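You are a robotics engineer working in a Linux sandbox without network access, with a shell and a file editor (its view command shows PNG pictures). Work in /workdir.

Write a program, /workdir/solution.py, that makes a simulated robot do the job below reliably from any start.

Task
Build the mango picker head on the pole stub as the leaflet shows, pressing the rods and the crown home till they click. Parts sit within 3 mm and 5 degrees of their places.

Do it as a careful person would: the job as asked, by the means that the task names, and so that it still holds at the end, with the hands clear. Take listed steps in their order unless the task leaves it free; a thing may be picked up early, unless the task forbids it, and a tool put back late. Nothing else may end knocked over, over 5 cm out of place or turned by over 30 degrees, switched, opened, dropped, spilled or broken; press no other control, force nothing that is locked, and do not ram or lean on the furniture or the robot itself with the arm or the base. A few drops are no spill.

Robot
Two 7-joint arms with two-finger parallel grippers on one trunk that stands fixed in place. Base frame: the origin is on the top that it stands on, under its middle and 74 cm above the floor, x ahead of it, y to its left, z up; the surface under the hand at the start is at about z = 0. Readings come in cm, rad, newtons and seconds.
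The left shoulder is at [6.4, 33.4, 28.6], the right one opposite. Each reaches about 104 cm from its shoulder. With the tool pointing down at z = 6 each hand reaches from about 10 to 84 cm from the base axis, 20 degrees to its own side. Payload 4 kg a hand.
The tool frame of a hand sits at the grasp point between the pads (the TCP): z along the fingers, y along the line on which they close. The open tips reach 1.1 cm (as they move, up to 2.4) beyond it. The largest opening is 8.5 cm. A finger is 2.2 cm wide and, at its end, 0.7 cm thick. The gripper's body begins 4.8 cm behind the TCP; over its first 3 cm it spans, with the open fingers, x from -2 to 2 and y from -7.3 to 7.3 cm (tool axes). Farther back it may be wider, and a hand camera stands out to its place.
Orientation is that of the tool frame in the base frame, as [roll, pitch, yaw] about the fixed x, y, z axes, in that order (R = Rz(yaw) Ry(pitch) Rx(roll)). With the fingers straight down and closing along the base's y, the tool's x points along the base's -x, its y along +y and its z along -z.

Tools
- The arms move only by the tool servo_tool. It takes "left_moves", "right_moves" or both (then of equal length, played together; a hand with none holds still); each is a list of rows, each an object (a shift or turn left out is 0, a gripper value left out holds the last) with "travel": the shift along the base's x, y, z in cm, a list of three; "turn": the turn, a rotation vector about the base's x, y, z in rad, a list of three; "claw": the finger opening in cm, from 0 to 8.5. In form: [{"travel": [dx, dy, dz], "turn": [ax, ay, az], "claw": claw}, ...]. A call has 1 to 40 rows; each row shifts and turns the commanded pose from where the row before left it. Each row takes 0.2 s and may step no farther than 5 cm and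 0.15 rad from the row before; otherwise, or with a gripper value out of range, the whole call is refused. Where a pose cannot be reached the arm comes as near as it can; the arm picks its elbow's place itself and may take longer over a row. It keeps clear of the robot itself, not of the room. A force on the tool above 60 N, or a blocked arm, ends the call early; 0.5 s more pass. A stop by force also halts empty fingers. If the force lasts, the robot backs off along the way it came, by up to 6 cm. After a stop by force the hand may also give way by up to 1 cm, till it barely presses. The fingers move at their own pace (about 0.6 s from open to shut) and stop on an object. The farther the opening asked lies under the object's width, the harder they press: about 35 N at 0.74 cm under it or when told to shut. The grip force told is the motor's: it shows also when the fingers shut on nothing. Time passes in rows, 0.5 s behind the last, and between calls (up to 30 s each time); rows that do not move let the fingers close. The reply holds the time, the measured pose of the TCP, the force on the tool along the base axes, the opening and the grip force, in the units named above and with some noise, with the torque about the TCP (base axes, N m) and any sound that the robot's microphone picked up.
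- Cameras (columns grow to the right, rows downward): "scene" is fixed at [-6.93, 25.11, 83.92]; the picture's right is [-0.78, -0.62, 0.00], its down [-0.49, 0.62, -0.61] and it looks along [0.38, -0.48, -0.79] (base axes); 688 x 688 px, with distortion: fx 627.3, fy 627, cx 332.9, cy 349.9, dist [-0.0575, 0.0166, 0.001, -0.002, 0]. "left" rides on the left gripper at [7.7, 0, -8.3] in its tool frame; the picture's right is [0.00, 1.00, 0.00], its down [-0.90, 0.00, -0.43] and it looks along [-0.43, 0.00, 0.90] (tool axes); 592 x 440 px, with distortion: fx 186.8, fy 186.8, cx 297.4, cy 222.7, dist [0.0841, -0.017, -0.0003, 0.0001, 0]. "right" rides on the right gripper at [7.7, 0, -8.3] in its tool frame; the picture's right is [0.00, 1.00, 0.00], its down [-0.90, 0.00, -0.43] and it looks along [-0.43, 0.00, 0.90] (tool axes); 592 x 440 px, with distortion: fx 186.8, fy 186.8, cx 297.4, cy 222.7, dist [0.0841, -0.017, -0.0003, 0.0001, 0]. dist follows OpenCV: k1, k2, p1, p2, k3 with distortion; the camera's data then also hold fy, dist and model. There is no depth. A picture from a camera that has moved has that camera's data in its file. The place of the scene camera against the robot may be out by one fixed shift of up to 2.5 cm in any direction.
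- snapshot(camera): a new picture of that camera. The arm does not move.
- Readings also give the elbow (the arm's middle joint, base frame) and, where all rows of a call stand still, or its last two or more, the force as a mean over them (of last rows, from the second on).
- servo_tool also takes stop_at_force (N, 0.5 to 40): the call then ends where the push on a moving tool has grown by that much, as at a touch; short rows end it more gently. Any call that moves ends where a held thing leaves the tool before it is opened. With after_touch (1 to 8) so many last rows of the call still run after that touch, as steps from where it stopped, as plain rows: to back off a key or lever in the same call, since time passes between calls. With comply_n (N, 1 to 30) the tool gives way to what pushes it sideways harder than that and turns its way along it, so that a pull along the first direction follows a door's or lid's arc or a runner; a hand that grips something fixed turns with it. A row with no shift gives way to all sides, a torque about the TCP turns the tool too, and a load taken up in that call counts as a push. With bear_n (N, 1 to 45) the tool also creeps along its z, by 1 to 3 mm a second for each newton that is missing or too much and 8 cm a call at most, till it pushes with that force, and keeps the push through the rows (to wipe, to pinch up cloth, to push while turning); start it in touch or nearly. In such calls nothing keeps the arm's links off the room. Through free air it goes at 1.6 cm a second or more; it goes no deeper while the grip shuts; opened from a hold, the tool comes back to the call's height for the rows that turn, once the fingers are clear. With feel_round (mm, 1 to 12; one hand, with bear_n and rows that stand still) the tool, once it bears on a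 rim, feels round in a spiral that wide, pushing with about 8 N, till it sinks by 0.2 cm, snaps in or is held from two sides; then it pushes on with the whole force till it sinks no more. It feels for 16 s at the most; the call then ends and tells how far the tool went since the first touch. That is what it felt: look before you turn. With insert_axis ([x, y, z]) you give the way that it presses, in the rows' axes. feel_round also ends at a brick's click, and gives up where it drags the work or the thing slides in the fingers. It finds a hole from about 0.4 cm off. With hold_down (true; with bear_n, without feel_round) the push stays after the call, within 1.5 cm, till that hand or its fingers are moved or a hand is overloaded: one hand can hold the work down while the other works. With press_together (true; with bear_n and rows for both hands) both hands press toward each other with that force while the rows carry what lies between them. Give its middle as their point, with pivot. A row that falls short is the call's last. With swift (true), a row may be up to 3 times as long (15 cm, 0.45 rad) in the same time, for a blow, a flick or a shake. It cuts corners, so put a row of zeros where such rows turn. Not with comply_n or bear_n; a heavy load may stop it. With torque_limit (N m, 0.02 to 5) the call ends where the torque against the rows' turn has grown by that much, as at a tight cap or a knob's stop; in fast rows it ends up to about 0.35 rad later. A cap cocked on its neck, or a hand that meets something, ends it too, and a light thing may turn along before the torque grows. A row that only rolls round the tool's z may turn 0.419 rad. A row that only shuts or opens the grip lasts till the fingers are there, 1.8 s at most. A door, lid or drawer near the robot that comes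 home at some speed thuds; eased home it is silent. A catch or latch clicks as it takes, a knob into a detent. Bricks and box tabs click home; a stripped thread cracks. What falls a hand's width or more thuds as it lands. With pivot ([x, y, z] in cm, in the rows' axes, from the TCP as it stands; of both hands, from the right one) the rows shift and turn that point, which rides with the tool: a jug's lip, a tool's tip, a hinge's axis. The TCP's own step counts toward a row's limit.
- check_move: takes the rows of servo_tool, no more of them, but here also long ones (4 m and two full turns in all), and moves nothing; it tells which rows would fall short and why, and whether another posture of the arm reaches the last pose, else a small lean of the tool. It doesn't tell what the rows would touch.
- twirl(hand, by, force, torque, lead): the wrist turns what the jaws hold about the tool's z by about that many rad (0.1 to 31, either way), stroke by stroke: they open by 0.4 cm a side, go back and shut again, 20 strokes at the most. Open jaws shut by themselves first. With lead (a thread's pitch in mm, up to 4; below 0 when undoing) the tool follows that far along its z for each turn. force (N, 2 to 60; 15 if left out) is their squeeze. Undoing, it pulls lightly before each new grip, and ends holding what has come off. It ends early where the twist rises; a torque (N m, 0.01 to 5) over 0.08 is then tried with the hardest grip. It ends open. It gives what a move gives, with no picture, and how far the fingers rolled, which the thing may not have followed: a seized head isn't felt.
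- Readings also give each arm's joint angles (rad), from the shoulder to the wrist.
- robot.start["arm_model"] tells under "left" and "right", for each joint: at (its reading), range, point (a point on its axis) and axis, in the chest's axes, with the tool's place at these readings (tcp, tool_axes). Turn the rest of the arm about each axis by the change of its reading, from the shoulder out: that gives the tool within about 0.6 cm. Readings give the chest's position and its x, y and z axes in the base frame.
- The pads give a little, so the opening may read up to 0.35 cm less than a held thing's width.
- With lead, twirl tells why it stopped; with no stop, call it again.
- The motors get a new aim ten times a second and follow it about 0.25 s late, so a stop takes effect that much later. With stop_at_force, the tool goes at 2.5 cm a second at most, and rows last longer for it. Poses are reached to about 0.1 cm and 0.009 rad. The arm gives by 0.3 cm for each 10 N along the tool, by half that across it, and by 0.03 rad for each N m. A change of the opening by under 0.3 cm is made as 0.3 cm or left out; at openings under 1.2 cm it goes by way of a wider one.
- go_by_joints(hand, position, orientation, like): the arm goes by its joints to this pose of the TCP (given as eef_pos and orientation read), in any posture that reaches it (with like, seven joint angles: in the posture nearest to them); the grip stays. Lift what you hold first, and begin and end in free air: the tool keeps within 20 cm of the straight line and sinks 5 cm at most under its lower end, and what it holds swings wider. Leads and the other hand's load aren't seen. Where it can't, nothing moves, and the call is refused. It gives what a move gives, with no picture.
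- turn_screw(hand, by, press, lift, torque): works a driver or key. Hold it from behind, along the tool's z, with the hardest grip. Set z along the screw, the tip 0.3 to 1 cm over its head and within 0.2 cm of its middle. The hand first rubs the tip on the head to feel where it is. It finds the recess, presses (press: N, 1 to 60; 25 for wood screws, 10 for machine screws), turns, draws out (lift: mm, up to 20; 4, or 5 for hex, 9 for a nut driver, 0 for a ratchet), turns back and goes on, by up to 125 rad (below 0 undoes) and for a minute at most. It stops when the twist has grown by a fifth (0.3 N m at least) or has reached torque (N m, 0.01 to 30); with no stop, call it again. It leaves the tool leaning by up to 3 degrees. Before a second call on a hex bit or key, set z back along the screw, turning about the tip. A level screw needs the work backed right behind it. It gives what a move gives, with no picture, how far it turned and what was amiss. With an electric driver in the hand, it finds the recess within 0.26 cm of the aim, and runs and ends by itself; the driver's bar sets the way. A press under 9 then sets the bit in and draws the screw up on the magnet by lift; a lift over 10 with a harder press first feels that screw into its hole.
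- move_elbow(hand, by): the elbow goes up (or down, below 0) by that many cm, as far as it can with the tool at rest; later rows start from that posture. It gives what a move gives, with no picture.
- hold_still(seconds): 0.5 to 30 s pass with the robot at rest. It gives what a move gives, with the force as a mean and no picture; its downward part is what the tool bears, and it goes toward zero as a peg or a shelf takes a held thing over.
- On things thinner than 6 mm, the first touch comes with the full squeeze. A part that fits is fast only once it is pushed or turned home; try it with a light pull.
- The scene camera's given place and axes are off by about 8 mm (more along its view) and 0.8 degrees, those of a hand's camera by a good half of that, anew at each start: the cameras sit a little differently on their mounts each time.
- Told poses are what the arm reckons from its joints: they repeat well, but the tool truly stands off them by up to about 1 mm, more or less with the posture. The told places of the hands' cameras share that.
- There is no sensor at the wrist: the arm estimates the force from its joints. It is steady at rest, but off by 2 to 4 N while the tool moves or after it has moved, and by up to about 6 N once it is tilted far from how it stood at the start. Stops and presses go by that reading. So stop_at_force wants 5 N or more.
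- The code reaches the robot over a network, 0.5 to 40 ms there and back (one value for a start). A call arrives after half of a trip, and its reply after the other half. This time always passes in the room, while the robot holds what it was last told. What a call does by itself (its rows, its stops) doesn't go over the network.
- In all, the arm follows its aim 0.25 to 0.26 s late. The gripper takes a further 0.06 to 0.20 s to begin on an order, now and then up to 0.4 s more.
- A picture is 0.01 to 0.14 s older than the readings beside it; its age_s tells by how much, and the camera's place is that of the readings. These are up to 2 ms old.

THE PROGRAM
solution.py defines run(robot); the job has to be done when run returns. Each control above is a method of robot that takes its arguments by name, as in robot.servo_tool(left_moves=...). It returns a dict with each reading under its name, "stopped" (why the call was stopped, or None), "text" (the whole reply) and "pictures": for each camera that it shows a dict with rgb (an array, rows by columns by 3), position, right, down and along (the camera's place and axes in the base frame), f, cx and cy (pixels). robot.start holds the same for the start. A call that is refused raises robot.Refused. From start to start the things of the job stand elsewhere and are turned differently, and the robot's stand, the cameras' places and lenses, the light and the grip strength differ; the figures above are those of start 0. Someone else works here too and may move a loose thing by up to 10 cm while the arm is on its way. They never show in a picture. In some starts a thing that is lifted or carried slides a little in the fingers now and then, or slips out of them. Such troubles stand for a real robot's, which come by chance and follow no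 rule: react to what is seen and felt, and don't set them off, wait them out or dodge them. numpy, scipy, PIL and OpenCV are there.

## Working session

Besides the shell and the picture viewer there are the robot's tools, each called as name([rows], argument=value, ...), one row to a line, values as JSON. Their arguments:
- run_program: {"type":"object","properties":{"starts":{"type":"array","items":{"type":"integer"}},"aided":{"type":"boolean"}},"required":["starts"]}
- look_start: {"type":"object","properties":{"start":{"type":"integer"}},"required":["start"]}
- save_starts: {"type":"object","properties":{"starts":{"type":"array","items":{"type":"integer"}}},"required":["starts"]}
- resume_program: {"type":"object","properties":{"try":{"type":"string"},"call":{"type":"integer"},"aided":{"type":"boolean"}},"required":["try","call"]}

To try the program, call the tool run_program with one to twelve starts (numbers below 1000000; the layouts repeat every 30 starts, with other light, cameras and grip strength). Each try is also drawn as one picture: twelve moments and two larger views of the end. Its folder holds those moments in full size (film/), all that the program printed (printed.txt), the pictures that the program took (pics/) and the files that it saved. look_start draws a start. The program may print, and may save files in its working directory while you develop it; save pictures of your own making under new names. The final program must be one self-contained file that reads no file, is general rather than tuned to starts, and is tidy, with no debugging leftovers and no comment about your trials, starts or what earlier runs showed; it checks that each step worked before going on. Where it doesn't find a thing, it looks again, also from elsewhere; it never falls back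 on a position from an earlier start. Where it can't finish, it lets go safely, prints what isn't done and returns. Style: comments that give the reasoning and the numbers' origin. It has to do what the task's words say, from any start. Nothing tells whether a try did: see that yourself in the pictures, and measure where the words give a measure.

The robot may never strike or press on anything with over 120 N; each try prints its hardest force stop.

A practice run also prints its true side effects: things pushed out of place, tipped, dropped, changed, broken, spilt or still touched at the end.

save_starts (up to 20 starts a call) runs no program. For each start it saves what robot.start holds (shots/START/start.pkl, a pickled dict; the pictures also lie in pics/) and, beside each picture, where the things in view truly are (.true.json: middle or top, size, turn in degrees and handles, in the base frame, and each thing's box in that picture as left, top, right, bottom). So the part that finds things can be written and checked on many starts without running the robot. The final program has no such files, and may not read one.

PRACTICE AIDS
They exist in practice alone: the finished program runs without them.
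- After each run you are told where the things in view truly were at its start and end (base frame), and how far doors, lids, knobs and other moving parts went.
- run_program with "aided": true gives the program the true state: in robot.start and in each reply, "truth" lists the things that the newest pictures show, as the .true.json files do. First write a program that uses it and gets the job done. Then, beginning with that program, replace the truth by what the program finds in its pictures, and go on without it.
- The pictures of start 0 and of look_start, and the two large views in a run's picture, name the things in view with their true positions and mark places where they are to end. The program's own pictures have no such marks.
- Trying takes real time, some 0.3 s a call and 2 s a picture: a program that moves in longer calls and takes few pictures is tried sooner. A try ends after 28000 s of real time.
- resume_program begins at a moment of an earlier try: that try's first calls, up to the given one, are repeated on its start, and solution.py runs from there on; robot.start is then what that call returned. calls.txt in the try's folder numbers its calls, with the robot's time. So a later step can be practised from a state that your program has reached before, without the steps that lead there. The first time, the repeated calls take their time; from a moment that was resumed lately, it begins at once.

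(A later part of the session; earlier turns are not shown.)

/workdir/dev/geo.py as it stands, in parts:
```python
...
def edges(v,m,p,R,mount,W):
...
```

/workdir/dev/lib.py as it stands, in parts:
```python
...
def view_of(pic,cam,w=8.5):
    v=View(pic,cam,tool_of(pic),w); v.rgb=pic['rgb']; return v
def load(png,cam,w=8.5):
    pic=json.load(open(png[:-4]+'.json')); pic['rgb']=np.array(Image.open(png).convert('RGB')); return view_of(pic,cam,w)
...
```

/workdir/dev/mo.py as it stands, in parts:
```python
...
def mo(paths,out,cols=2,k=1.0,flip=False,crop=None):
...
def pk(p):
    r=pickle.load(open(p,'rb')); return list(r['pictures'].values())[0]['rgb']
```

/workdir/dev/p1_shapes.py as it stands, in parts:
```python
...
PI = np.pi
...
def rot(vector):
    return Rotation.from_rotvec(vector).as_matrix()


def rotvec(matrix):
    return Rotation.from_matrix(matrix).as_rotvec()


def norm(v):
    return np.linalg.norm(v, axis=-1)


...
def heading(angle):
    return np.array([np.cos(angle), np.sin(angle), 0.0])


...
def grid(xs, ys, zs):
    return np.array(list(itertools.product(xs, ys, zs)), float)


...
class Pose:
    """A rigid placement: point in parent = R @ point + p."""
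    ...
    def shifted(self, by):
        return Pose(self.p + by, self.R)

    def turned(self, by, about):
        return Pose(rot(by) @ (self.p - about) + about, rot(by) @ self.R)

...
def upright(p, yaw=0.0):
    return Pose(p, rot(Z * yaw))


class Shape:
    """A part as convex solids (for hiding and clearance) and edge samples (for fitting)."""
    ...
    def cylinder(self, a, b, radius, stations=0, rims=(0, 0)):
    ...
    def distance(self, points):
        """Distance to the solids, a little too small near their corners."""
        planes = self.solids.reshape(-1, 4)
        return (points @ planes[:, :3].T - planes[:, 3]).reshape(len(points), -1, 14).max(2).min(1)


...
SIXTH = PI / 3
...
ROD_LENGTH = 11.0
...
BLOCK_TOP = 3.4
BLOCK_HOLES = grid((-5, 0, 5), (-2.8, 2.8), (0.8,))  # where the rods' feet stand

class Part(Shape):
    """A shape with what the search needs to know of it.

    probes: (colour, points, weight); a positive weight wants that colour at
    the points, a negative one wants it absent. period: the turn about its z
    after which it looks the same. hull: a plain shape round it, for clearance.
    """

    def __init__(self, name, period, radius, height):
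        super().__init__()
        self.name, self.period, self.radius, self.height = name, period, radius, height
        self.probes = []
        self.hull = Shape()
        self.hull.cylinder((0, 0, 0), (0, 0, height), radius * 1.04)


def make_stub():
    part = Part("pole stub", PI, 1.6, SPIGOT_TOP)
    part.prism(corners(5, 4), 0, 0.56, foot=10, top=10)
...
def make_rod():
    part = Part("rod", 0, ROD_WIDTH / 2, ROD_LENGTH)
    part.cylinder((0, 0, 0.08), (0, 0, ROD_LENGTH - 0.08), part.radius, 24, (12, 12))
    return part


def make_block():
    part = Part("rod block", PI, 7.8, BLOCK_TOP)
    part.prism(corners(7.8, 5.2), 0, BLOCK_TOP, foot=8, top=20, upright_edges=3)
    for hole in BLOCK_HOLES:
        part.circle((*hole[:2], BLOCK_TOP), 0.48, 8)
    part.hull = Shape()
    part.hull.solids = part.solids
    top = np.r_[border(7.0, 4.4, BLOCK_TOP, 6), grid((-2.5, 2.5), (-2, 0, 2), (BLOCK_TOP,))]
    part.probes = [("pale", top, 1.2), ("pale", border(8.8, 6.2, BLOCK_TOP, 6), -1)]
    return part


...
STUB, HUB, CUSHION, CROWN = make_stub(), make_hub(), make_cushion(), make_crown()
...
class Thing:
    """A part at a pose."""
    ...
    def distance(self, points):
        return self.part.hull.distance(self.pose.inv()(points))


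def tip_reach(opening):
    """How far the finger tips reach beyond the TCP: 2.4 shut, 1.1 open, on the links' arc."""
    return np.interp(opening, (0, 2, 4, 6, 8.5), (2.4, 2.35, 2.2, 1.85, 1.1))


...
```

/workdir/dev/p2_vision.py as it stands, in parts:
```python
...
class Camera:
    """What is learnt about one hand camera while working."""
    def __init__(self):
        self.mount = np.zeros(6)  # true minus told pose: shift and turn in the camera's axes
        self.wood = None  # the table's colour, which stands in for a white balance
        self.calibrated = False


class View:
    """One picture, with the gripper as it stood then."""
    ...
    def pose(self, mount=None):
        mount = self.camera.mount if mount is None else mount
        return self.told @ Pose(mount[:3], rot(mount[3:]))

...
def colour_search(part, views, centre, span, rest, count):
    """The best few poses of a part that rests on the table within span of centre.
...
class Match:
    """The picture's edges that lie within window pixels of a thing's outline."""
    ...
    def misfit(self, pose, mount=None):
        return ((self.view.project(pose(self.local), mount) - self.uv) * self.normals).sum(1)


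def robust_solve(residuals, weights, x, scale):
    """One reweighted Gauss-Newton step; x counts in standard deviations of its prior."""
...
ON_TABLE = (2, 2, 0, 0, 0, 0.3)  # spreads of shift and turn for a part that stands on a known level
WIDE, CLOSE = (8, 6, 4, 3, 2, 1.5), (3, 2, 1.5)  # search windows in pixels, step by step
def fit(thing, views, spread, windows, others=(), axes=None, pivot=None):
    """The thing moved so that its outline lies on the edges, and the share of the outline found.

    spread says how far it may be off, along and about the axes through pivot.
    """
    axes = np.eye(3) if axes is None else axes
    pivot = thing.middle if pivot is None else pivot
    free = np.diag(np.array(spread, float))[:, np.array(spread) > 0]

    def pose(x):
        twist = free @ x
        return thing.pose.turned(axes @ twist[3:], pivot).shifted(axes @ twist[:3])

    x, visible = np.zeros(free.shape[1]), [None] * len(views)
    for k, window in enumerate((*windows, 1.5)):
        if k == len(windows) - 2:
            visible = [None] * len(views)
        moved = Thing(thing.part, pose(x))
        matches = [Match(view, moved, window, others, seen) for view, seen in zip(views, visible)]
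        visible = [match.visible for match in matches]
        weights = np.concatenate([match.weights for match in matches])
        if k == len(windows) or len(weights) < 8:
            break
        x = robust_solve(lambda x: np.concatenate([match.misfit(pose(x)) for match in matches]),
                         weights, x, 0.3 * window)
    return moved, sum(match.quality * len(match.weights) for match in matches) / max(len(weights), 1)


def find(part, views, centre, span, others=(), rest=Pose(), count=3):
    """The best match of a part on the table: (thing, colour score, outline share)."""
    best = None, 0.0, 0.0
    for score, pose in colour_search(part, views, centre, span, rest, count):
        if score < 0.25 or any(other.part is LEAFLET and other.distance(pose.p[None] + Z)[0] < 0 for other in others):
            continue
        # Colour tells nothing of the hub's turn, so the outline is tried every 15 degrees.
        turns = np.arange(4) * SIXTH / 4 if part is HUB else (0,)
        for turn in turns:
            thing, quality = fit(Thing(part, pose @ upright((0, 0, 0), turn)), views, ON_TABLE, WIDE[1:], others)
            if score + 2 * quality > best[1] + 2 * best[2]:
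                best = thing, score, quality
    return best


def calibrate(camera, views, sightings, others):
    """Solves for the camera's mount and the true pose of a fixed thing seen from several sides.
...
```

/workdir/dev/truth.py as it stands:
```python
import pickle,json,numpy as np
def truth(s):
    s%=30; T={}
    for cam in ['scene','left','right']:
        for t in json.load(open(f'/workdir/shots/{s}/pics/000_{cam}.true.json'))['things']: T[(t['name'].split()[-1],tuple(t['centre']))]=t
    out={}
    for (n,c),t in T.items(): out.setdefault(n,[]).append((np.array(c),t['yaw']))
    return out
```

```bash
cd /workdir && cat dev/e6.py dev/e4.py dev/e5.py dev/mo.py && python3 -c "
import sys; sys.path.insert(0,'dev')
from truth import truth
for s in range(30):
    t=truth(s); print(s, '; '.join(f'{k} {v[0][0][:2].round(0).tolist()} {round(v[0][1])}' for k,v in t.items() if k not in('rod',) and not k.isdigit()))
"; cat shots/0/pics/000_scene.true.json | head -c 2500
```

```text
def posture(side,p,R):
    sg=1 if side=='left' else -1
    S=np.array([6,33*sg,28.55]); d=np.asarray(p)-30.95*R[:,2]-S; L=np.linalg.norm(d); az=np.arctan2(d[1],d[0])
    U,F=42.1,31.45
    q2=np.arccos(d[2]/L)-np.arccos(np.clip((U*U+L*L-F*F)/(2*U*L),-1,1)); q4=np.arccos(np.clip((L*L-U*U-F*F)/(2*U*F),-1,1))
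    M=Rot.from_euler('ZY',[az,q2+q4]).as_matrix().T@R@rz(np.pi)
    a,q6,b=Rot.from_matrix(M).as_euler('ZYZ')
    return [-sg*az,q2,0,q4,sg*a,q6,sg*b]
def run(robot):
    L=Arm(robot,'left'); Rr=Arm(robot,'right')
    def jump(A,p,R):
        q=posture(A.side,p,R); t=A.r['t']
        try:
            r=robot.go_by_joints(hand=A.side,position=list(map(float,p)),orientation=Rot.from_matrix(R).as_euler('xyz').tolist(),like=list(map(float,q)))
        except robot.Refused as e:
            print('REFUSED',e); return
        A.take(r); print(A.side,A.mp,np.round(q,2),np.round(r[A.side+'_joint angles'],2),r['stopped'],r['t'])
    for A in (L,Rr):
        if A.mp[2]<38: A.go([A.mp[0],A.mp[1],38])
    Rp=Rot.from_rotvec([0,-1.05,0]).as_matrix()@down(np.pi)
    jump(L,[55,33,75],Rp); jump(Rr,[55,-33,75],Rp)
    pickle.dump(robot.snapshot(camera='scene'),open('scene.pkl','wb'))
    for i,y in enumerate((22,-2,-24)):
        jump(L,[36,y,40],down(np.pi/2)); L.snap(f'sv{i}')
def T(r,name):
    return [t for t in r['truth'] if t['name']==name]
def run(robot):
    L=Arm(robot,'left'); Rr=Arm(robot,'right')
    p,R=Rr.cam_at([50,-32,36],[34,-5,14],None)
    Rr.go([40,-55,40],down(0.8,0.2))
    off=np.array([0,-.15,0]); S=np.array([33.99,-5.15,0])
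    def extra(r): return {k:v for k,v in r.items() if not k.startswith(('left_','right_','chest','left j')) and k not in('text','pictures','truth','t','stopped')}
    def fine(p,R,**k):
        L.go(p,R,**k)
        for i in range(2):
            if np.linalg.norm(L.mp-p)>.06: L.go(p,R)
    def grip(w):
        r=L.servo([{'claw':w}]); print('GRIP',L.w,r['left_finger_force'],L.f,extra(r))
    def creep(n,dz,lim=35):
        for i in range(n):
            r=L.servo([{'travel':[0,0,-dz]}]); print('  CREEP',L.mp,L.f,r['left_torque'],L.w,extra(r))
            if L.f[2]>lim: break
    def truth(name):
        r=L.snap(); print('TRUTH',[(t['centre'],t['yaw'],t['tilt'],t['foot_top_z']) for t in T(r,name)]); return r
    R0=down(0.3)
    L.go([48.5,-9.4,14],R0,claw=3.2); h=np.array(T(L.snap(),'picker hub')[0]['centre'])+off
    fine(np.r_[h[:2],6.9],R0); grip(0); L.go(np.r_[h[:2],16]); R1=down(0.3+np.radians(17)); fine(S+Z*15.2,R1); L.snap('hub_over')
    creep(18,.22,25); grip(3.2); L.go(S+Z*20); truth('picker hub')
    L.go([15.4,9.8,20],down(),claw=8.5);L.go([15.4,9.8,9],down()); h=np.array(T(L.snap(),'fruit cushion')[0]['centre'])+off
    fine(np.r_[h[:2],3.2],down()); grip(5.2); L.go(np.r_[h[:2],17]); fine(S+Z*14.7,down()); L.snap('cush_over'); creep(14,.22,20); grip(7); L.go(S+Z*22,claw=2.4); truth('fruit cushion')
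    rods=[np.array(t['centre'])+off for t in T(robot.start,'basket rod')]
    for i,c in enumerate(rods):
        a=np.radians(-90+60*i); s=S+4.8*np.array([np.cos(a),np.sin(a),0])
        L.go([L.mp[0],L.mp[1],25]); L.go(np.r_[c[:2],25],down()); L.go(np.r_[c[:2],16],down()); L.snap(f'rod{i}_hover'); fine(np.r_[c[:2],11.2],down()); grip(0); L.go(np.r_[c[:2],32]); L.snap(f'rod{i}_held')
        L.go(s+Z*32,down()); fine(s+Z*21.3,down()); L.snap(f'rod{i}_over')
        if i<2: creep(20,.2,35)
        else:
            r=L.servo([{'travel':[0,0,0]}],bear_n=25,feel_round=4); print(r['text'][:60],L.mp,L.f,extra(r))
        grip(2.4); L.go(s+Z*26); truth('basket rod')
    L.go([20.3,-3.8,30],down(),claw=2.4);L.go([20.3,-3.8,13],down()); L.snap('crown_h'); robot.hold_still(seconds=3); truth('finger crown')
Z=np.array([0,0,1.])
def T(r,name):
    return [t for t in r['truth'] if t['name']==name]
def run(robot):
    L=Arm(robot,'left') if 'left_eef_pos' in robot.start else None
    Rr=Arm(robot,'right')
    off=np.array([0,-.15,0]); S=np.array([33.99,-5.15,0])
    def extra(r): return {k:v for k,v in r.items() if not k.startswith(('left_','right_','chest','left j','right j')) and k not in('text','pictures','truth','t','stopped')}
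    def fine(p,R,**k):
        L.go(p,R,**k)
        for i in range(2):
            if np.linalg.norm(L.mp-p)>.06: L.go(p,R)
    def grip(w):
        r=L.servo([{'claw':w}]); print('GRIP',L.w,r['left_finger_force'],L.f,extra(r))
    def creep(n,dz,lim=35):
        for i in range(n):
            r=L.servo([{'travel':[0,0,-dz]}]); print('  CREEP',L.mp,L.f,r['left_torque'],L.w,extra(r))
            if L.f[2]>lim or 'heard' in r: break
    def truth(name,n=None):
        r=L.snap(n); print('TRUTH',[(t['centre'],t['yaw'],t['tilt'],t['foot_top_z']) for t in T(r,name)]); return r
    p,R=Rr.cam_at([40,-30,24],[34,-5,20],None); Rr.go(p,R)
    L.go([20,-4,26],down(),claw=0); L.go(S+Z*26); r=truth('basket rod','rods_over')
    for t in T(r,'basket rod'):
        if t['foot_top_z'][0]>9.05:
            c=np.array(t['centre'])+off; L.go(np.r_[c[:2],23.2])
            r=L.servo([{'travel':[0,0,-.25]}]*8,stop_at_force=25); print(L.mp,L.f,extra(r)); L.go(np.r_[c[:2],24])
    truth('basket rod')
    a=np.radians(87); c=np.array([20.3,-3.8,0])+off; e=lambda a:np.array([np.cos(a),np.sin(a),0])
    L.go(S+Z*28); L.go(c+4.7*e(a)+Z*28,down(a),claw=2.4); L.go(c+4.7*e(a)+Z*12,down(a)); truth('finger crown','crown_hover')
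    fine(c+4.7*e(a)+Z*4.7,down(a),stop_at_force=8); grip(0); L.go(c+4.7*e(a)+Z*27); truth('finger crown','crown_held')
    a=np.radians(90); L.go(S+4.7*e(a)+Z*27,down(a));fine(S+4.7*e(a)+Z*25.3,down(a)); truth('finger crown','crown_over'); Rr.snap('crown_side')
    creep(14,.2,10); truth('finger crown'); Rr.snap('crown_side2'); grip(2.4); L.go(S+4.7*e(a)+Z*32); truth('finger crown')
    L.go(S+Z*32,down(np.pi/3),claw=8.5); grip(8.5); fine(S+Z*23,down(np.pi/3),stop_at_force=8); truth('finger crown','crown_press'); Rr.snap('crown_side3')
    creep(25,.2,40); truth('finger crown'); Rr.snap('crown_side4'); L.go(S+Z*32)
Z=np.array([0,0,1.])
import sys, cv2, numpy as np
from PIL import Image
def mo(paths,out,cols=2,k=1.0,flip=False,crop=None):
    ims=[]
    for p in paths:
        im=np.array(Image.open(p).convert('RGB')) if isinstance(p,str) else p
        if crop: im=im[crop[1]:crop[3],crop[0]:crop[2]]
        if flip: im=im[::-1,::-1]
        ims.append(cv2.resize(np.ascontiguousarray(im),None,fx=k,fy=k,interpolation=cv2.INTER_CUBIC if k>=1 else cv2.INTER_AREA))
    h=max(i.shape[0] for i in ims); w=max(i.shape[1] for i in ims)
    ims=[np.pad(i,((0,h-i.shape[0]),(0,w-i.shape[1]),(0,0))) for i in ims]
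    while len(ims)%cols: ims.append(ims[0]*0)
    Image.fromarray(np.vstack([np.hstack(ims[i:i+cols]) for i in range(0,len(ims),cols)])).save(out)
import pickle
def pk(p):
    r=pickle.load(open(p,'rb')); return list(r['pictures'].values())[0]['rgb']
0 hub [48.0, -9.0] 73; cushion [15.0, 10.0] 128; crown [20.0, -4.0] 27; leaflet [68.0, -7.0] -90; block [26.0, -27.0] -76
1 hub [21.0, 3.0] 178; cushion [43.0, 1.0] -102; crown [31.0, 18.0] 120; leaflet [59.0, 9.0] -87; block [29.0, -18.0] -106
2 hub [15.0, -10.0] -21; cushion [23.0, 4.0] -50; crown [32.0, 27.0] 158; leaflet [59.0, -1.0] -85; block [34.0, -26.0] -77
3 hub [33.0, 11.0] 100; cushion [44.0, 28.0] -103; crown [24.0, 36.0] 111; leaflet [55.0, -6.0] -96; block [13.0, -9.0] -82
4 hub [24.0, 18.0] 176; cushion [47.0, 10.0] 0; crown [47.0, 33.0] -153; leaflet [64.0, 3.0] -91; block [27.0, -11.0] -117
5 hub [30.0, 5.0] 175; cushion [45.0, 2.0] 139; crown [22.0, 24.0] 40; block [36.0, -23.0] -96; leaflet [68.0, -4.0] -79
6 hub [39.0, 14.0] -64; cushion [45.0, -3.0] 160; crown [45.0, 34.0] -87; block [32.0, -16.0] -79; leaflet [67.0, 7.0] -81
7 hub [18.0, -3.0] 154; cushion [42.0, 1.0] -96; crown [30.0, 21.0] 72; leaflet [67.0, 0.0] -89; block [40.0, -13.0] -103
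8 hub [5.0, 15.0] -158; cushion [17.0, 0.0] 110; crown [30.0, 29.0] 85; block [34.0, -14.0] -90; leaflet [63.0, -1.0] -81
9 hub [34.0, 20.0] -139; cushion [21.0, 2.0] -75; crown [48.0, -7.0] -70; leaflet [67.0, 1.0] -88; block [28.0, -29.0] -126
10 hub [22.0, 14.0] -156; cushion [48.0, 18.0] -141; crown [35.0, 32.0] 168; leaflet [54.0, -12.0] -78; block [21.0, -16.0] -63
11 hub [22.0, -7.0] 75; cushion [50.0, 12.0] 112; crown [35.0, 14.0] 83; leaflet [66.0, -21.0] -106; block [24.0, -36.0] -86
12 hub [25.0, 2.0] -24; cushion [22.0, 19.0] 53; crown [41.0, 35.0] -145; block [30.0, -17.0] -91; leaflet [65.0, -8.0] -97
13 hub [9.0, 16.0] 14; cushion [34.0, 6.0] -74; crown [27.0, 27.0] -175; leaflet [62.0, -10.0] -85; block [24.0, -22.0] -98
14 hub [39.0, -0.0] 21; cushion [52.0, -19.0] 75; crown [37.0, 26.0] -1; block [32.0, -31.0] -91; leaflet [68.0, -12.0] -86
15 hub [14.0, 5.0] 88; cushion [42.0, 9.0] -174; crown [19.0, 26.0] 98; leaflet [63.0, 4.0] -84; block [42.0, -23.0] -95
16 hub [21.0, 1.0] -141; cushion [44.0, -5.0] 21; crown [23.0, 27.0] 155; leaflet [64.0, -0.0] -104; block [34.0, -24.0] -68
17 hub [26.0, 13.0] -136; cushion [36.0, 28.0] 146; crown [46.0, -5.0] 15; leaflet [69.0, -0.0] -84; block [24.0, -13.0] -113
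18 hub [19.0, -0.0] 118; cushion [49.0, -16.0] -106; crown [43.0, 12.0] 170; leaflet [67.0, -6.0] -85; block [32.0, -37.0] -109
19 hub [18.0, 20.0] 113; cushion [48.0, 3.0] -157; crown [34.0, 37.0] 61; leaflet [65.0, -3.0] -95; block [26.0, -13.0] -94
20 hub [16.0, 7.0] 82; cushion [22.0, -6.0] -26; crown [37.0, 17.0] 70; leaflet [69.0, 9.0] -87; block [40.0, -17.0] -81
21 hub [27.0, -2.0] -40; cushion [46.0, -6.0] -22; crown [23.0, 14.0] 90; leaflet [66.0, -2.0] -89; block [46.0, -29.0] -109
22 hub [27.0, -2.0] -31; cushion [38.0, 12.0] 21; crown [22.0, 15.0] 21; block [46.0, -16.0] -87; leaflet [66.0, 2.0] -90
23 hub [16.0, -2.0] 143; cushion [9.0, -16.0] -127; crown [28.0, 22.0] 176; leaflet [58.0, -9.0] -84
24 hub [47.0, 16.0] 62; cushion [66.0, 14.0] 147; crown [83.0, -8.0] 14; leaflet [56.0, -32.0] 179; block [48.0, -11.0] 169
25 hub [14.0, -14.0] 169; cushion [46.0, -7.0] 76; crown [40.0, 11.0] -144; block [40.0, -32.0] -97; leaflet [64.0, -24.0] -100
26 hub [14.0, 2.0] -178; cushion [50.0, 0.0] -111; crown [40.0, 26.0] 173; block [43.0, -28.0] -65; leaflet [68.0, -11.0] -87
27 hub [29.0, 8.0] 77; cushion [47.0, -13.0] -145; crown [22.0, 26.0] -139; leaflet [66.0, -21.0] -81; block [23.0, -26.0] -110
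28 hub [16.0, -6.0] 56; cushion [40.0, 6.0] 119; crown [37.0, 21.0] -30; leaflet [65.0, -13.0] -81; block [27.0, -38.0] -115
29 hub [18.0, 18.0] 169; cushion [43.0, -13.0] 135; crown [36.0, 28.0] 165; leaflet [64.0, -16.0] -95; block [23.0, -28.0] -103
{"time_s": 0.0, "things": [{"name": "picker hub", "centre": [48.5, -9.4, 3.0], "size": [11.6, 11.6, 6.0], "yaw": 73.0, "tilt": 0, "foot_top_z": [0.0, 6.0], "box": [151, 321, 225, 387]}, {"name": "fruit cushion", "centre": [15.4, 9.8, 1.6], "size": [5.8, 5.8, 3.1], "yaw": 128.0, "tilt": 0, "foot_top_z": [0.0, 3.1], "box": [241, 562, 288, 613]}, {"name": "basket rod", "centre": [22.0, -22.6, 6.3], "size": [0.8, 0.8, 11.0], "yaw": -76.0, "tilt": 0, "foot_top_z": [0.8, 11.8], "box": [368, 353, 376, 390]}, {"name": "basket rod", "centre": [23.3, -27.4, 6.3], "size": [0.8, 0.8, 11.0], "yaw": -76.0, "tilt": 0, "foot_top_z": [0.8, 11.8], "box": [380, 328, 388, 365]}, {"name": "basket rod", "centre": [24.5, -32.3, 6.3], "size": [0.8, 0.8, 11.0], "yaw": -76.0, "tilt": 0, "foot_top_z": [0.8, 11.8], "box": [391, 305, 400, 343]}, {"name": "basket rod", "centre": [27.4, -21.2, 6.3], "size": [0.8, 0.8, 11.0], "yaw": -76.0, "tilt": 0, "foot_top_z": [0.8, 11.8], "box": [335, 341, 341, 378]}, {"name": "basket rod", "centre": [28.6, -26.0, 6.3], "size": [0.8, 0.8, 11.0], "yaw": -76.0, "tilt": 0, "foot_top_z": [0.8, 11.8], "box": [348, 317, 354, 355]}, {"name": "basket rod", "centre": [29.9, -30.9, 6.3], "size": [0.8, 0.8, 11.0], "yaw": -76.0, "tilt": 0, "foot_top_z": [0.8, 11.8], "box": [360, 294, 367, 333]}, {"name": "finger crown", "centre": [20.3, -3.8, 3.5], "size": [11.5, 10.2, 6.9], "yaw": 27.0, "tilt": 0, "foot_top_z": [0.0, 6.9], "box": [262, 446, 342, 530]}, {"name": "leaflet", "centre": [68.0, -7.1, 13.3], "size": [42.0, 19.3, 26.5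], "yaw": -90.0, "tilt": 0, "foot_top_z": [0.0, 26.5], "box": [-34, 132, 227, 435]}, {"name": "rod block", "centre": [26.0, -26.7, 1.7], "size": [15.6, 10.4, 3.4], "yaw": -76.0, "tilt": 0, "foot_top_z": [0.0, 3.4], "box": [316, 314, 413, 418]}]}
```

View /workdir/start0/pics/000_scene.png

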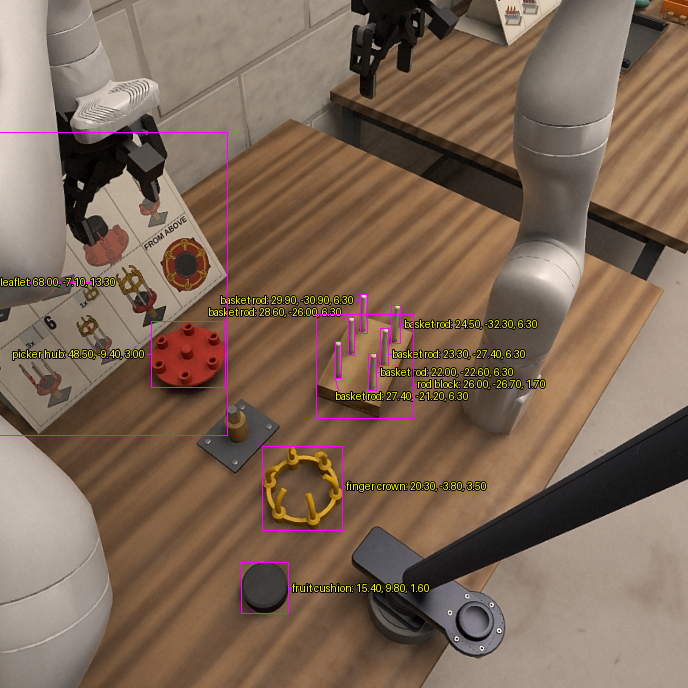

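```bash
cd /workdir && python3 -c "
import sys; sys.path.insert(0,'dev')
from mo import *
r='runs/008_start0/'
mo([pk(r+n+'.pkl') for n in ('hub_over','cush_over','rod0_hover','rod1_held','rod3_over')]+[pk('runs/009_start0/crown_over.pkl')],'dev/a.png',cols=2,k=1.2)
"; ls runs/008_start0 runs/009_start0 runs/006_start0 runs/007_start0
```

```text
runs/006_start0:
calls.txt
crown12.pkl
crown13.pkl
crown14.pkl
crown15.pkl
crown16.pkl
crown17.pkl
cush18.pkl
cush19.pkl
cush20.pkl
cush21.pkl
cush22.pkl
cush23.pkl
film
film.png
hub10.pkl
hub11.pkl
hub6.pkl
hub7.pkl
hub8.pkl
hub9.pkl
pics
printed.txt
solution.py
stub0.pkl
stub1.pkl
stub2.pkl
stub3.pkl
stub4.pkl
stub5.pkl

runs/007_start0:
calls.txt
crown_hover.pkl
crown_inhand.pkl
crown_pre.pkl
crown_side.pkl
crown_under.pkl
cush_inhand.pkl
cush_pre.pkl
cush_side.pkl
cush_under.pkl
film
film.png
grip0.pkl
grip2.pkl
grip4.pkl
grip8.5.pkl
gripside.pkl
hub_hover.pkl
hub_inhand.pkl
hub_pre.pkl
hub_side.pkl
hub_under.pkl
own0.pkl
own2.pkl
own4.pkl
own8.5.pkl
pics
printed.txt
solution.py

runs/008_start0:
calls.txt
crown_h.pkl
cush_over.pkl
film
film.png
hub_over.pkl
pics
printed.txt
rod0_held.pkl
rod0_hover.pkl
rod0_over.pkl
rod1_held.pkl
rod1_hover.pkl
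rod1_over.pkl
rod2_held.pkl
rod2_hover.pkl
rod2_over.pkl
rod3_held.pkl
rod3_hover.pkl
rod3_over.pkl
rod4_held.pkl
rod4_hover.pkl
rod4_over.pkl
rod5_held.pkl
rod5_hover.pkl
rod5_over.pkl
solution.py

runs/009_start0:
calls.txt
crown_held.pkl
crown_hover.pkl
crown_over.pkl
crown_press.pkl
crown_side.pkl
crown_side2.pkl
crown_side3.pkl
crown_side4.pkl
film
film.png
pics
printed.txt
rods_over.pkl
solution.py
```

View /workdir/dev/a.png

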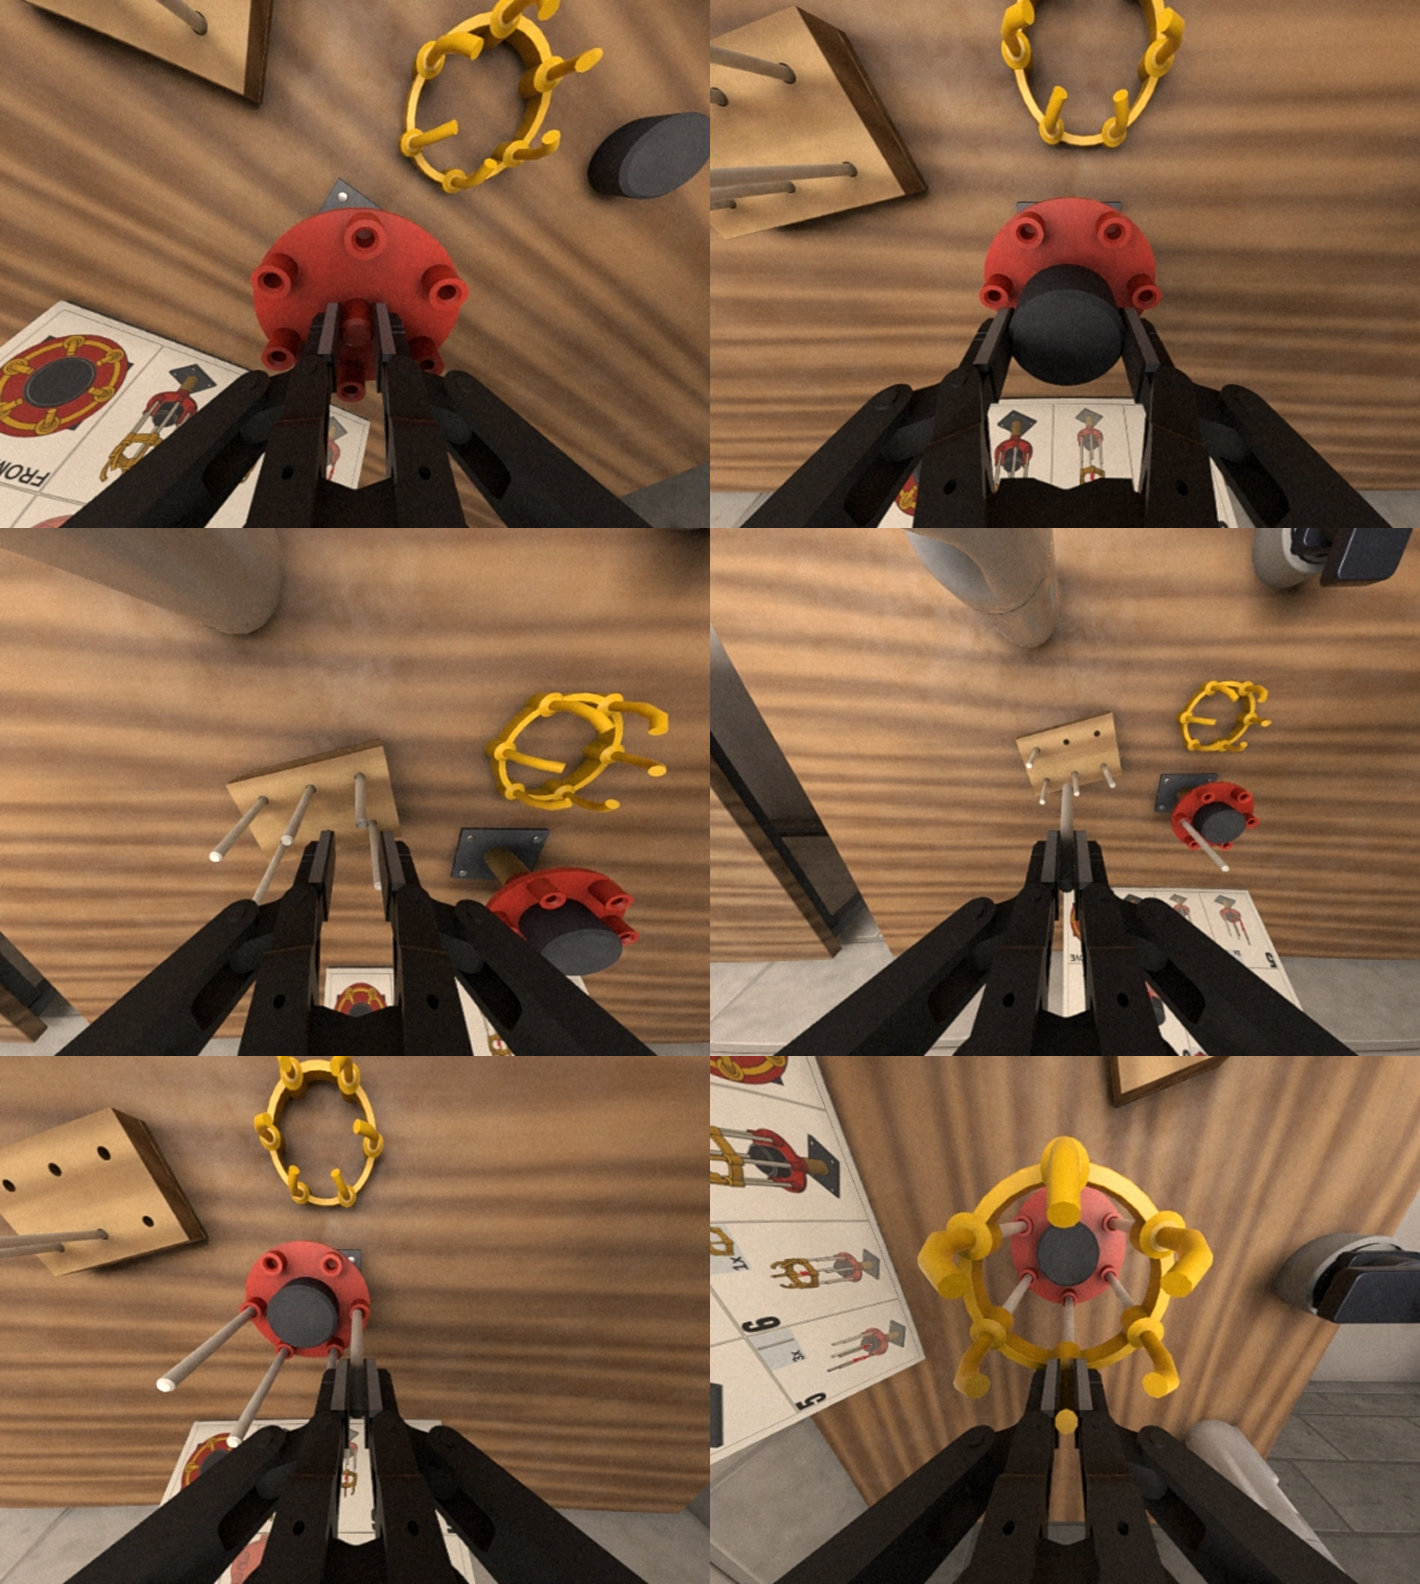

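```bash
cd /workdir && export OMP_NUM_THREADS=1 && cat > dev/t_cal.py <<'EOF'
exec(open('/workdir/dev/lib.py').read())
s=pickle.load(open('shots/0/start.pkl','rb'))
print([ (j['range']) for j in s['arm_model']['left']['joints']] if 'joints' in s['arm_model']['left'] else s['arm_model']['left'])
zs=set(); ch=[]
for n in range(30):
    for t in json.load(open(f'shots/{n}/pics/000_scene.true.json'))['things']:
        if 'rod' not in t['name'] or 'block' in t['name']: zs.add(t['foot_top_z'][0])
    st=pickle.load(open(f'shots/{n}/start.pkl','rb')); ch.append(np.r_[st['chest position'],st['left_eef_pos'],st['right_eef_pos']])
print(zs, np.min(ch,0),np.max(ch,0))
cam=Camera(); views=[]
for i in range(6):
    r=pickle.load(open(f'runs/006_start0/stub{i}.pkl','rb')); views.append(view_of(r['pictures']['left'],cam)); print(views[-1].tool.p, views[-1].tool.axis)
t=time.time()
sight=[find(STUB,[v],np.array([34,-5,0]),4) for v in views]
for th,sc,q in sight: print(th.pose.p,th.pose.yaw,sc,q)
for sub in ([0,1,2,3,4,5],[0,1,2,3],[2,3,4,5],[0,2,4],[1,3,5]):
    cam.mount=np.zeros(6)
    th,q=calibrate(cam,[views[i] for i in sub],[sight[i][0] for i in sub],())
    print(sub,cam.mount[:3],cam.mount[3:]*1000,th.pose.p,np.degrees(th.pose.yaw),q)
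print(time.time()-t)
EOF
python3 dev/t_cal.py; grep -m3 -n "STOPPED" runs/009_start0/printed.txt; tail -5 runs/009_start0/calls.txt
```

```text
{'at': [0.78069, 0.60388, 0.05445, 0.78767, -0.03264, 1.75074, 2.4], 'range': [[-3.05433, 3.05433], [-2.19911, 2.19911], [-3.05433, 3.05433], [0.03491, 2.53073], [-3.05433, 3.05433], [-2.04204, 2.04204], [-3.05433, 3.05433]], 'point': [[6.0, 33.0, -12.83], [6.38, 33.38, 0.0], [15.31, 25.43, 17.32], [23.37, 16.55, 34.62], [38.07, 2.22, 38.33], [45.74, -4.83, 40.22], [45.72, -4.85, 23.48]], 'axis': [[0.0, 0.0, -1.0], [0.7038, 0.7104, 0.0], [0.4034, -0.3997, 0.8231], [0.6709, 0.7409, 0.0309], [0.7256, -0.6645, 0.1789], [0.6755, 0.7373, -0.0012], [-0.0008, -0.0009, -1.0]], 'slides': [False, False, False, False, False, False, False], 'tcp': [45.71, -4.87, 9.27], 'tool_axes': [[-1.0, 0.0, 0.0008], [0.0, 1.0, -0.0009], [-0.0008, -0.0009, -1.0]]}
{0.0} [ -0.02  -0.02  28.56  36.09  -8.08  27.24  34.6  -58.47  27.  ] [ 0.02  0.02 28.6  54.29 30.53 37.91 51.63 -5.43 37.87]
[37.886 -5.487 11.152] [-0.432 -0.002 -0.902]
[34.58  -5.501 12.046] [ 0.053  0.003 -0.999]
[34.144 -4.883 11.956] [ 0.108 -0.109 -0.988]
[34.635 -6.766 11.862] [ 0.     0.147 -0.989]
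[34.591 -2.634 11.453] [-0.    -0.437 -0.9  ]
[34.607 -5.405 12.027] [ 0.042  0.038 -0.998]
[35.293 -5.382  0.   ] 1.4796581849691308 0.8130179047584534 0.13124454149860265
[34.261 -5.169  0.   ] 1.572039270856793 1.215491533279419 0.4873375331234119
[34.338 -5.629  0.   ] 1.4919957819347867 1.106435775756836 0.32888660939147396
[33.939 -5.487  0.   ] 1.5700442650676485 1.2293096780776978 0.5924503830138862
[33.977 -4.267 -0.   ] 0.004023189185413243 1.0482333898544312 0.25055119536387893
[34.103 -5.061  0.   ] 1.5734666499981973 1.27082097530365 0.5048096095930394
[0, 1, 2, 3, 4, 5] [-0.002 -0.438  0.452] [-5.641  0.934 -2.494] [33.981 -5.143  0.001] 90.290584292265 0.7605147228174011
[0, 1, 2, 3] [-0.026 -0.416  0.393] [-4.522  1.105 -5.84 ] [33.963 -5.16   0.01 ] 90.43958624808283 0.7723899598714419
[2, 3, 4, 5] [ 0.025 -0.452  0.484] [-4.82  -0.188 -0.006] [33.991 -5.137 -0.038] 90.15774244687454 0.7834471521304568
[0, 2, 4] [ 0.876 -0.637  0.134] [-2.245  2.267  2.391] [34.442 -4.315 -0.025] 89.0282963232623 0.12906059823360183
[1, 3, 5] [ 0.031 -0.433  0.479] [-4.038 -0.922  0.59 ] [33.983 -5.136 -0.036] 90.07388655782121 0.7555644891652347
2.1883656978607178
25:STOPPED stopped in row 3 (left hand): the force on the tool changed by as much as was asked; the commanded pose now lies on the row's line, as far along as the tool got
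26:STOPPED stopped in row 1 (left hand): the force on the tool passed its limit at 70 N (the readings are from after the stop); the commanded pose is now the measured one
260 312.5 s servo_tool
261 313.2 s servo_tool
262 313.2 s snapshot
263 313.3 s snapshot
264 314.2 s servo_tool
```

```bash
cd /workdir && python3 - <<'EOF'
import re
s=open('dev/p1_shapes.py').read()
s=s.replace("(-2.8, 2.8), (0.8,)","(-2.75, 2.75), (0.8,)")
s=s.replace('''    after which it looks the same. hull: a plain shape round it, for clearance.
''','''    after which it looks the same, 0 if it is round.
''')
s=s.replace('''        self.probes = []
        self.hull = Shape()
        self.hull.cylinder((0, 0, 0), (0, 0, height), radius * 1.04)
''','''        self.probes = []

    @property
    def balls(self):
        """The part as rows of x, y, z and radius, to keep it clear of others while it is carried."""
        return np.r_[np.c_[self.points, np.zeros(len(self.points))][::4], self.flanks[:, [0, 1, 2, 6]]]
''')
s=s.replace('''    part.hull = Shape()
    part.hull.solids = part.solids
''','')
s=s.replace("self.part.hull.distance(","self.part.distance(")
s=s.replace('''(12, 12))
    return part


def make_block''','''(12, 12))
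    along = np.arange(0.5, ROD_LENGTH)
    part.probes = [("grey", grid((0,), (0,), along), 1.3), ("grey", grid((0,), (-1.3, 1.3), along), -1)]
    return part


def make_block''')
open('dev/p1_shapes.py','w').write(s)

s=open('dev/p2_vision.py').read()
s=s.replace('''    """The thing moved so that its outline lies on the edges, and the share of the outline found.
''','''    """The pose at which the thing's outline lies on the edges, and the share of the outline found.
''')
s=s.replace("    return moved, sum(match.quality","    return moved.pose, sum(match.quality")
a=s.index("def find(")
s=s[:a]+'''def find(part, views, centre, span, others=(), rest=Pose(), spread=ON_TABLE):
    """The pose of a part that rests on the table within span of centre, or None.

    A true match has a colour score over 0.55 and 30 % of its outline on edges
    even from afar; wood grain and the leaflet's drawings fall short in one of the two.
    """
    best, best_merit = None, 0
    for score, start in colour_search(part, views, centre, span, rest, 3):
        if score < 0.4 or any(other.distance(start(Z * part.height / 2)[None])[0] < 0 for other in others):
            continue
        # Colour tells nothing of the hub's turn, so the outline is tried every 15 degrees.
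        for turn in np.arange(4 if part is HUB else 1) * SIXTH / 4:
            pose, quality = fit(Thing(part, start @ upright((0, 0, 0), turn)), views, spread, WIDE, others)
            if quality > 0.2 and score + 2 * quality > max(best_merit, 1.1):
                best, best_merit = pose, score + 2 * quality
    return best


def calibrate(camera, views, sightings, others):
    """Solves for the camera's mount and returns the pose of the stub, seen from several sides.

    sightings are the stub as fitted to each view alone; they only pair up
    outline and edges. The mount is told to about 0.5 cm and 0.01 rad.
    """
    matches = [Match(view, Thing(STUB, pose), 1.5, others) for view, pose in zip(views, sightings)]
    first = upright(sightings[0].p * (1, 1, 0), sightings[0].yaw)
    spread = np.array([0.5, 0.5, 0.5, 0.01, 0.01, 0.01, 2, 2, 0.1, 0.1])

    def unpack(x):
        x = x * spread
        return x[:6], first.turned(Z * x[9], first.p).shifted(x[6:9])

    def residuals(x):
        mount, pose = unpack(x)
        return np.concatenate([match.misfit(pose, mount) for match in matches])

    x = np.zeros(10)
    for scale in (20, 3, 1, 0.6, 0.45, 0.45):
        x = robust_solve(residuals, np.concatenate([match.weights for match in matches]), x, scale)
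        camera.mount, pose = unpack(x)
        if scale <= 1:
            matches = [Match(view, Thing(STUB, pose), 1.5, others) for view in views]
    return pose, min(match.quality for match in matches)
'''
s=s.replace('''        self.calibrated = False
''','')
open('dev/p2_vision.py','w').write(s)
EOF
cat > dev/p3_motion.py <<'EOF'


# ------------------------------------------------------------------ motion

class Trouble(Exception):
    """Something went other than planned; the step has to be looked at anew."""


def down(yaw, pitch=0.0):
    """Fingers down, camera toward -x at yaw 0; pitch swings the fingers away from the camera."""
    return rot(Z * yaw) @ rot(-Y * pitch) @ np.diag([-1.0, 1.0, -1.0])


def balls(a, b, radius):
    """A capsule as a chain of balls: rows of x, y, z and radius."""
    a, b = np.array(a, float), np.array(b, float)
    centres = np.linspace(a, b, int(norm(b - a) / radius) + 2)
    return np.c_[centres, np.full(len(centres), radius)]


def placed(pose, chain):
    return np.c_[pose(chain[:, :3]), chain[:, 3]]


def gap(a, b):
    return (norm(a[:, None, :3] - b[:, :3]) - a[:, None, 3] - b[:, 3]).min()


def hand_balls(opening):
    """The hand in the tool frame: the pads to size, all behind them up to 1 cm too large."""
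    tip, half = tip_reach(opening), opening / 2
    finger = np.vstack([balls((-0.7, half + 0.4, tip - z), (0.7, half + 0.4, tip - z), 0.45) for z in (0.45, 1.3)]
                       + [balls((0, half + 0.5, tip - 2.2), (0, half + 0.8, tip - 3.6), 1.2),
                          balls((0, half + 1.6, tip - 5.4), (0, max(half, 2.5) + 1, -8.5), 2)])
    return np.vstack([finger, finger * (1, -1, 1, 1), balls((0, 0, -10), (0, 0, -HAND), 5.2),
                      balls((-4.7, 0, -9.5), (7.5, 0, -9.5), 3.2), balls((6, -2.5, -16), (6, 2.5, -16), 3.5)])


UPPER_ARM, FOREARM, HAND = 42.1, 31.45, 30.95  # from the arm model
# The camera mast between the arms, as the hand cameras show it: foot, plate and pole.
MAST = np.vstack([balls((0, 0, 0), (0, 0, 5), 5.4), balls((-9, 0, 9.5), (6, 0, 9.5), 3.4),
                  balls((0, 0, 11), (-17, 0, 70), 3)])


class Arm:
    """One arm: its last readings, its postures and its plain moves."""

    def __init__(self, robot, side):
        self.robot, self.side = robot, side
        self.sign = 1 if side == "left" else -1
        self.shoulder = np.array([6, 33 * self.sign, 28.55])
        self.column = balls(self.shoulder * (1, 1, 0), self.shoulder, 6)
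        self.camera = Camera()
        self.clicks = 0
        self.read(robot.start)

    def read(self, reply):
        orientation = Rotation.from_euler("xyz", reply[f"{self.side}_orientation"])
        self.pose = Pose(reply[f"{self.side}_eef_pos"], orientation.as_matrix())
        self.force = np.array(reply[f"{self.side}_contact_force"])
        self.opening = reply[f"{self.side}_grip_width"]
        heard = str(reply.get("heard"))
        self.clicks += heard.count("snap") + heard.count("click")
        return reply.get("stopped")

    def posture(self, tool):
        """Joint angles with the elbow straight above the line from shoulder to wrist."""
        reach = tool.p - HAND * tool.axis - self.shoulder
        span, azimuth = norm(reach), np.arctan2(reach[1], reach[0])
        cosines = ((UPPER_ARM ** 2 + span ** 2 - FOREARM ** 2) / (2 * UPPER_ARM * span),
                   (span ** 2 - UPPER_ARM ** 2 - FOREARM ** 2) / (2 * UPPER_ARM * FOREARM))
        opened, elbow = np.arccos(np.clip(cosines, -1, 1))
        lift = np.arccos(reach[2] / span) - opened
        M = rot(-Y * (lift + elbow)) @ rot(-Z * azimuth) @ tool.R @ rot(Z * PI)
        return np.array([-self.sign * azimuth, lift, 0, elbow, self.sign * np.arctan2(M[1, 2], M[0, 2]),
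                         np.arccos(np.clip(M[2, 2], -1, 1)), self.sign * np.arctan2(M[2, 1], -M[2, 0])])

    def strain(self, tool):
        """0 for an easy posture, 1 where a joint is a little short of its limit."""
        elbow, swivel, wrist, roll = np.abs(self.posture(tool)[3:])
        return max(0, (0.9 - elbow) / 0.7, (elbow - 2.2) / 0.3, (swivel - 1) / 1.5, (wrist - 1.7) / 0.3,
                   (roll - 1.8) / 1.05)

    def links(self, tool):
        azimuth, lift = self.posture(tool)[:2] * (-self.sign, 1)
        elbow = self.shoulder + UPPER_ARM * (np.sin(lift) * heading(azimuth) + np.cos(lift) * Z)
        return np.r_[balls(self.shoulder, elbow, 6), balls(elbow, tool.p - HAND * tool.axis, 5.5)]

    def arc(self, goal):
        """Poses from here to the goal round the shoulder, the wrist rolling the way that its range allows."""
        def polar(tool):
            x, y, _ = tool.p - self.shoulder
            azimuth, yaw = np.arctan2(y, x), Pose(R=tool.R @ down(0)).yaw
            return np.r_[np.hypot(x, y), azimuth, tool.p[2], azimuth + (yaw - azimuth) % (2 * PI),
                         rotvec(down(yaw).T @ tool.R)]

        a, b = polar(self.pose), polar(goal)
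        count = max(norm(goal.p[:2] - self.pose.p[:2]) / 2.5, abs(b[3] - a[3]) / 0.13, norm(b[4:] - a[4:]) / 0.13)
        return [Pose(self.shoulder * (1, 1, 0) + s[0] * heading(s[1]) + s[2] * Z, down(s[3]) @ rot(s[4:]))
                for s in np.linspace(a, b, int(count) + 2)]

    def play(self, rows, **options):
        """Plays the rows and returns why they were stopped, if they were."""
        for k in range(0, len(rows), 40):
            stopped = self.read(self.robot.servo_tool(**{f"{self.side}_moves": rows[k:k + 40]}, **options))
            if stopped:
                return stopped
        return None

    def rows(self, path, step):
        rows, here = [], self.pose
        for pose in path:
            shift, turn = pose.p - here.p, rotvec(pose.R @ here.R.T)
            count = int(max(norm(shift) / step, norm(turn) / 0.145)) + 1
            rows += [{"travel": (shift / count).tolist(), "turn": (turn / count).tolist()}] * count
            here = pose
        return rows

    def follow(self, *path, step=3.5):
        """Moves through free air along the poses."""
        stopped = self.play(self.rows(path, step))
        if stopped:
            raise Trouble(stopped)
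        if norm(path[-1].p - self.pose.p) > 1.5:
            raise Trouble(f"the {self.side} arm fell short of its goal")

    def settle(self, goal):
        """Comes as near to a pose close by as the joints' steps of about 1 mm allow."""
        for _ in range(3):
            if norm(goal.p - self.pose.p) < 0.05 and norm(rotvec(goal.R @ self.pose.R.T)) < 0.004:
                break
            self.follow(goal, step=1.5)

    def rise(self, by):
        self.follow(self.pose.shifted(Z * by), step=1.5)

    def lower(self, by, force, step):
        """Goes straight down, step by step, and tells whether a touch of that force ended it."""
        stopped = self.play(self.rows([self.pose.shifted(-Z * by)], step), stop_at_force=force)
        if stopped and "as much as was asked" not in stopped:
            raise Trouble(stopped)
        return bool(stopped)

    def claw(self, opening):
        self.play([{"claw": float(np.clip(opening, 0, 8.5))}])

    def jump(self, tool):
        """Goes by the joints, which also brings the arm into the posture that the planning assumes."""
        stopped = self.read(self.robot.go_by_joints(
            hand=self.side, position=tool.p.tolist(), orientation=Rotation.from_matrix(tool.R).as_euler("xyz").tolist(),
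            like=self.posture(tool).tolist()))
        if stopped:
            raise Trouble(stopped)

    def look(self):
        return View(self.robot.snapshot(camera=self.side)["pictures"][self.side], self.camera, self.pose, self.opening)
EOF
grep -n "heard" runs/008_start0/printed.txt | head -5; grep -n "feel\|first touch" runs/008_start0/printed.txt | head
```

```text
54:  CREEP [ 33.99 -10.06  19.21] [-1.5  3.1 18.5] [0.19, 0.2, -0.07] 0.81 {'heard': 'snap'}
77:  CREEP [38.19 -7.56 19.23] [-2.1  1.5 17.9] [0.26, 0.01, -0.01] 0.81 {'heard': 'snap'}
95:left_orientatio [33.86 -0.04 19.27] [-0.1  0.8  3.1] {'the left tool went since the first touch': [-0.08, 0.25, -0.17], 'heard': 'snap', 'stopped in row 1 (left hand)': 'it sank and bears again, or is held from two sides; the commanded pose is now the measured one'}
88:left_orientatio [38.29 -2.74 19.27] [1.2 2.5 9.2] {'the left tool went since the first touch': [0.09, 0.0, -0.11]}
95:left_orientatio [33.86 -0.04 19.27] [-0.1  0.8  3.1] {'the left tool went since the first touch': [-0.08, 0.25, -0.17], 'heard': 'snap', 'stopped in row 1 (left hand)': 'it sank and bears again, or is held from two sides; the commanded pose is now the measured one'}
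101:left_orientatio [29.93 -2.87 19.45] [2.2 3.1 7.8] {'the left tool went since the first touch': [0.11, -0.08, -0.08]}
107:left_orientatio [29.78 -7.63 19.21] [-0.1  2.9  9.4] {'the left tool went since the first touch': [0.01, -0.08, -0.12]}
```

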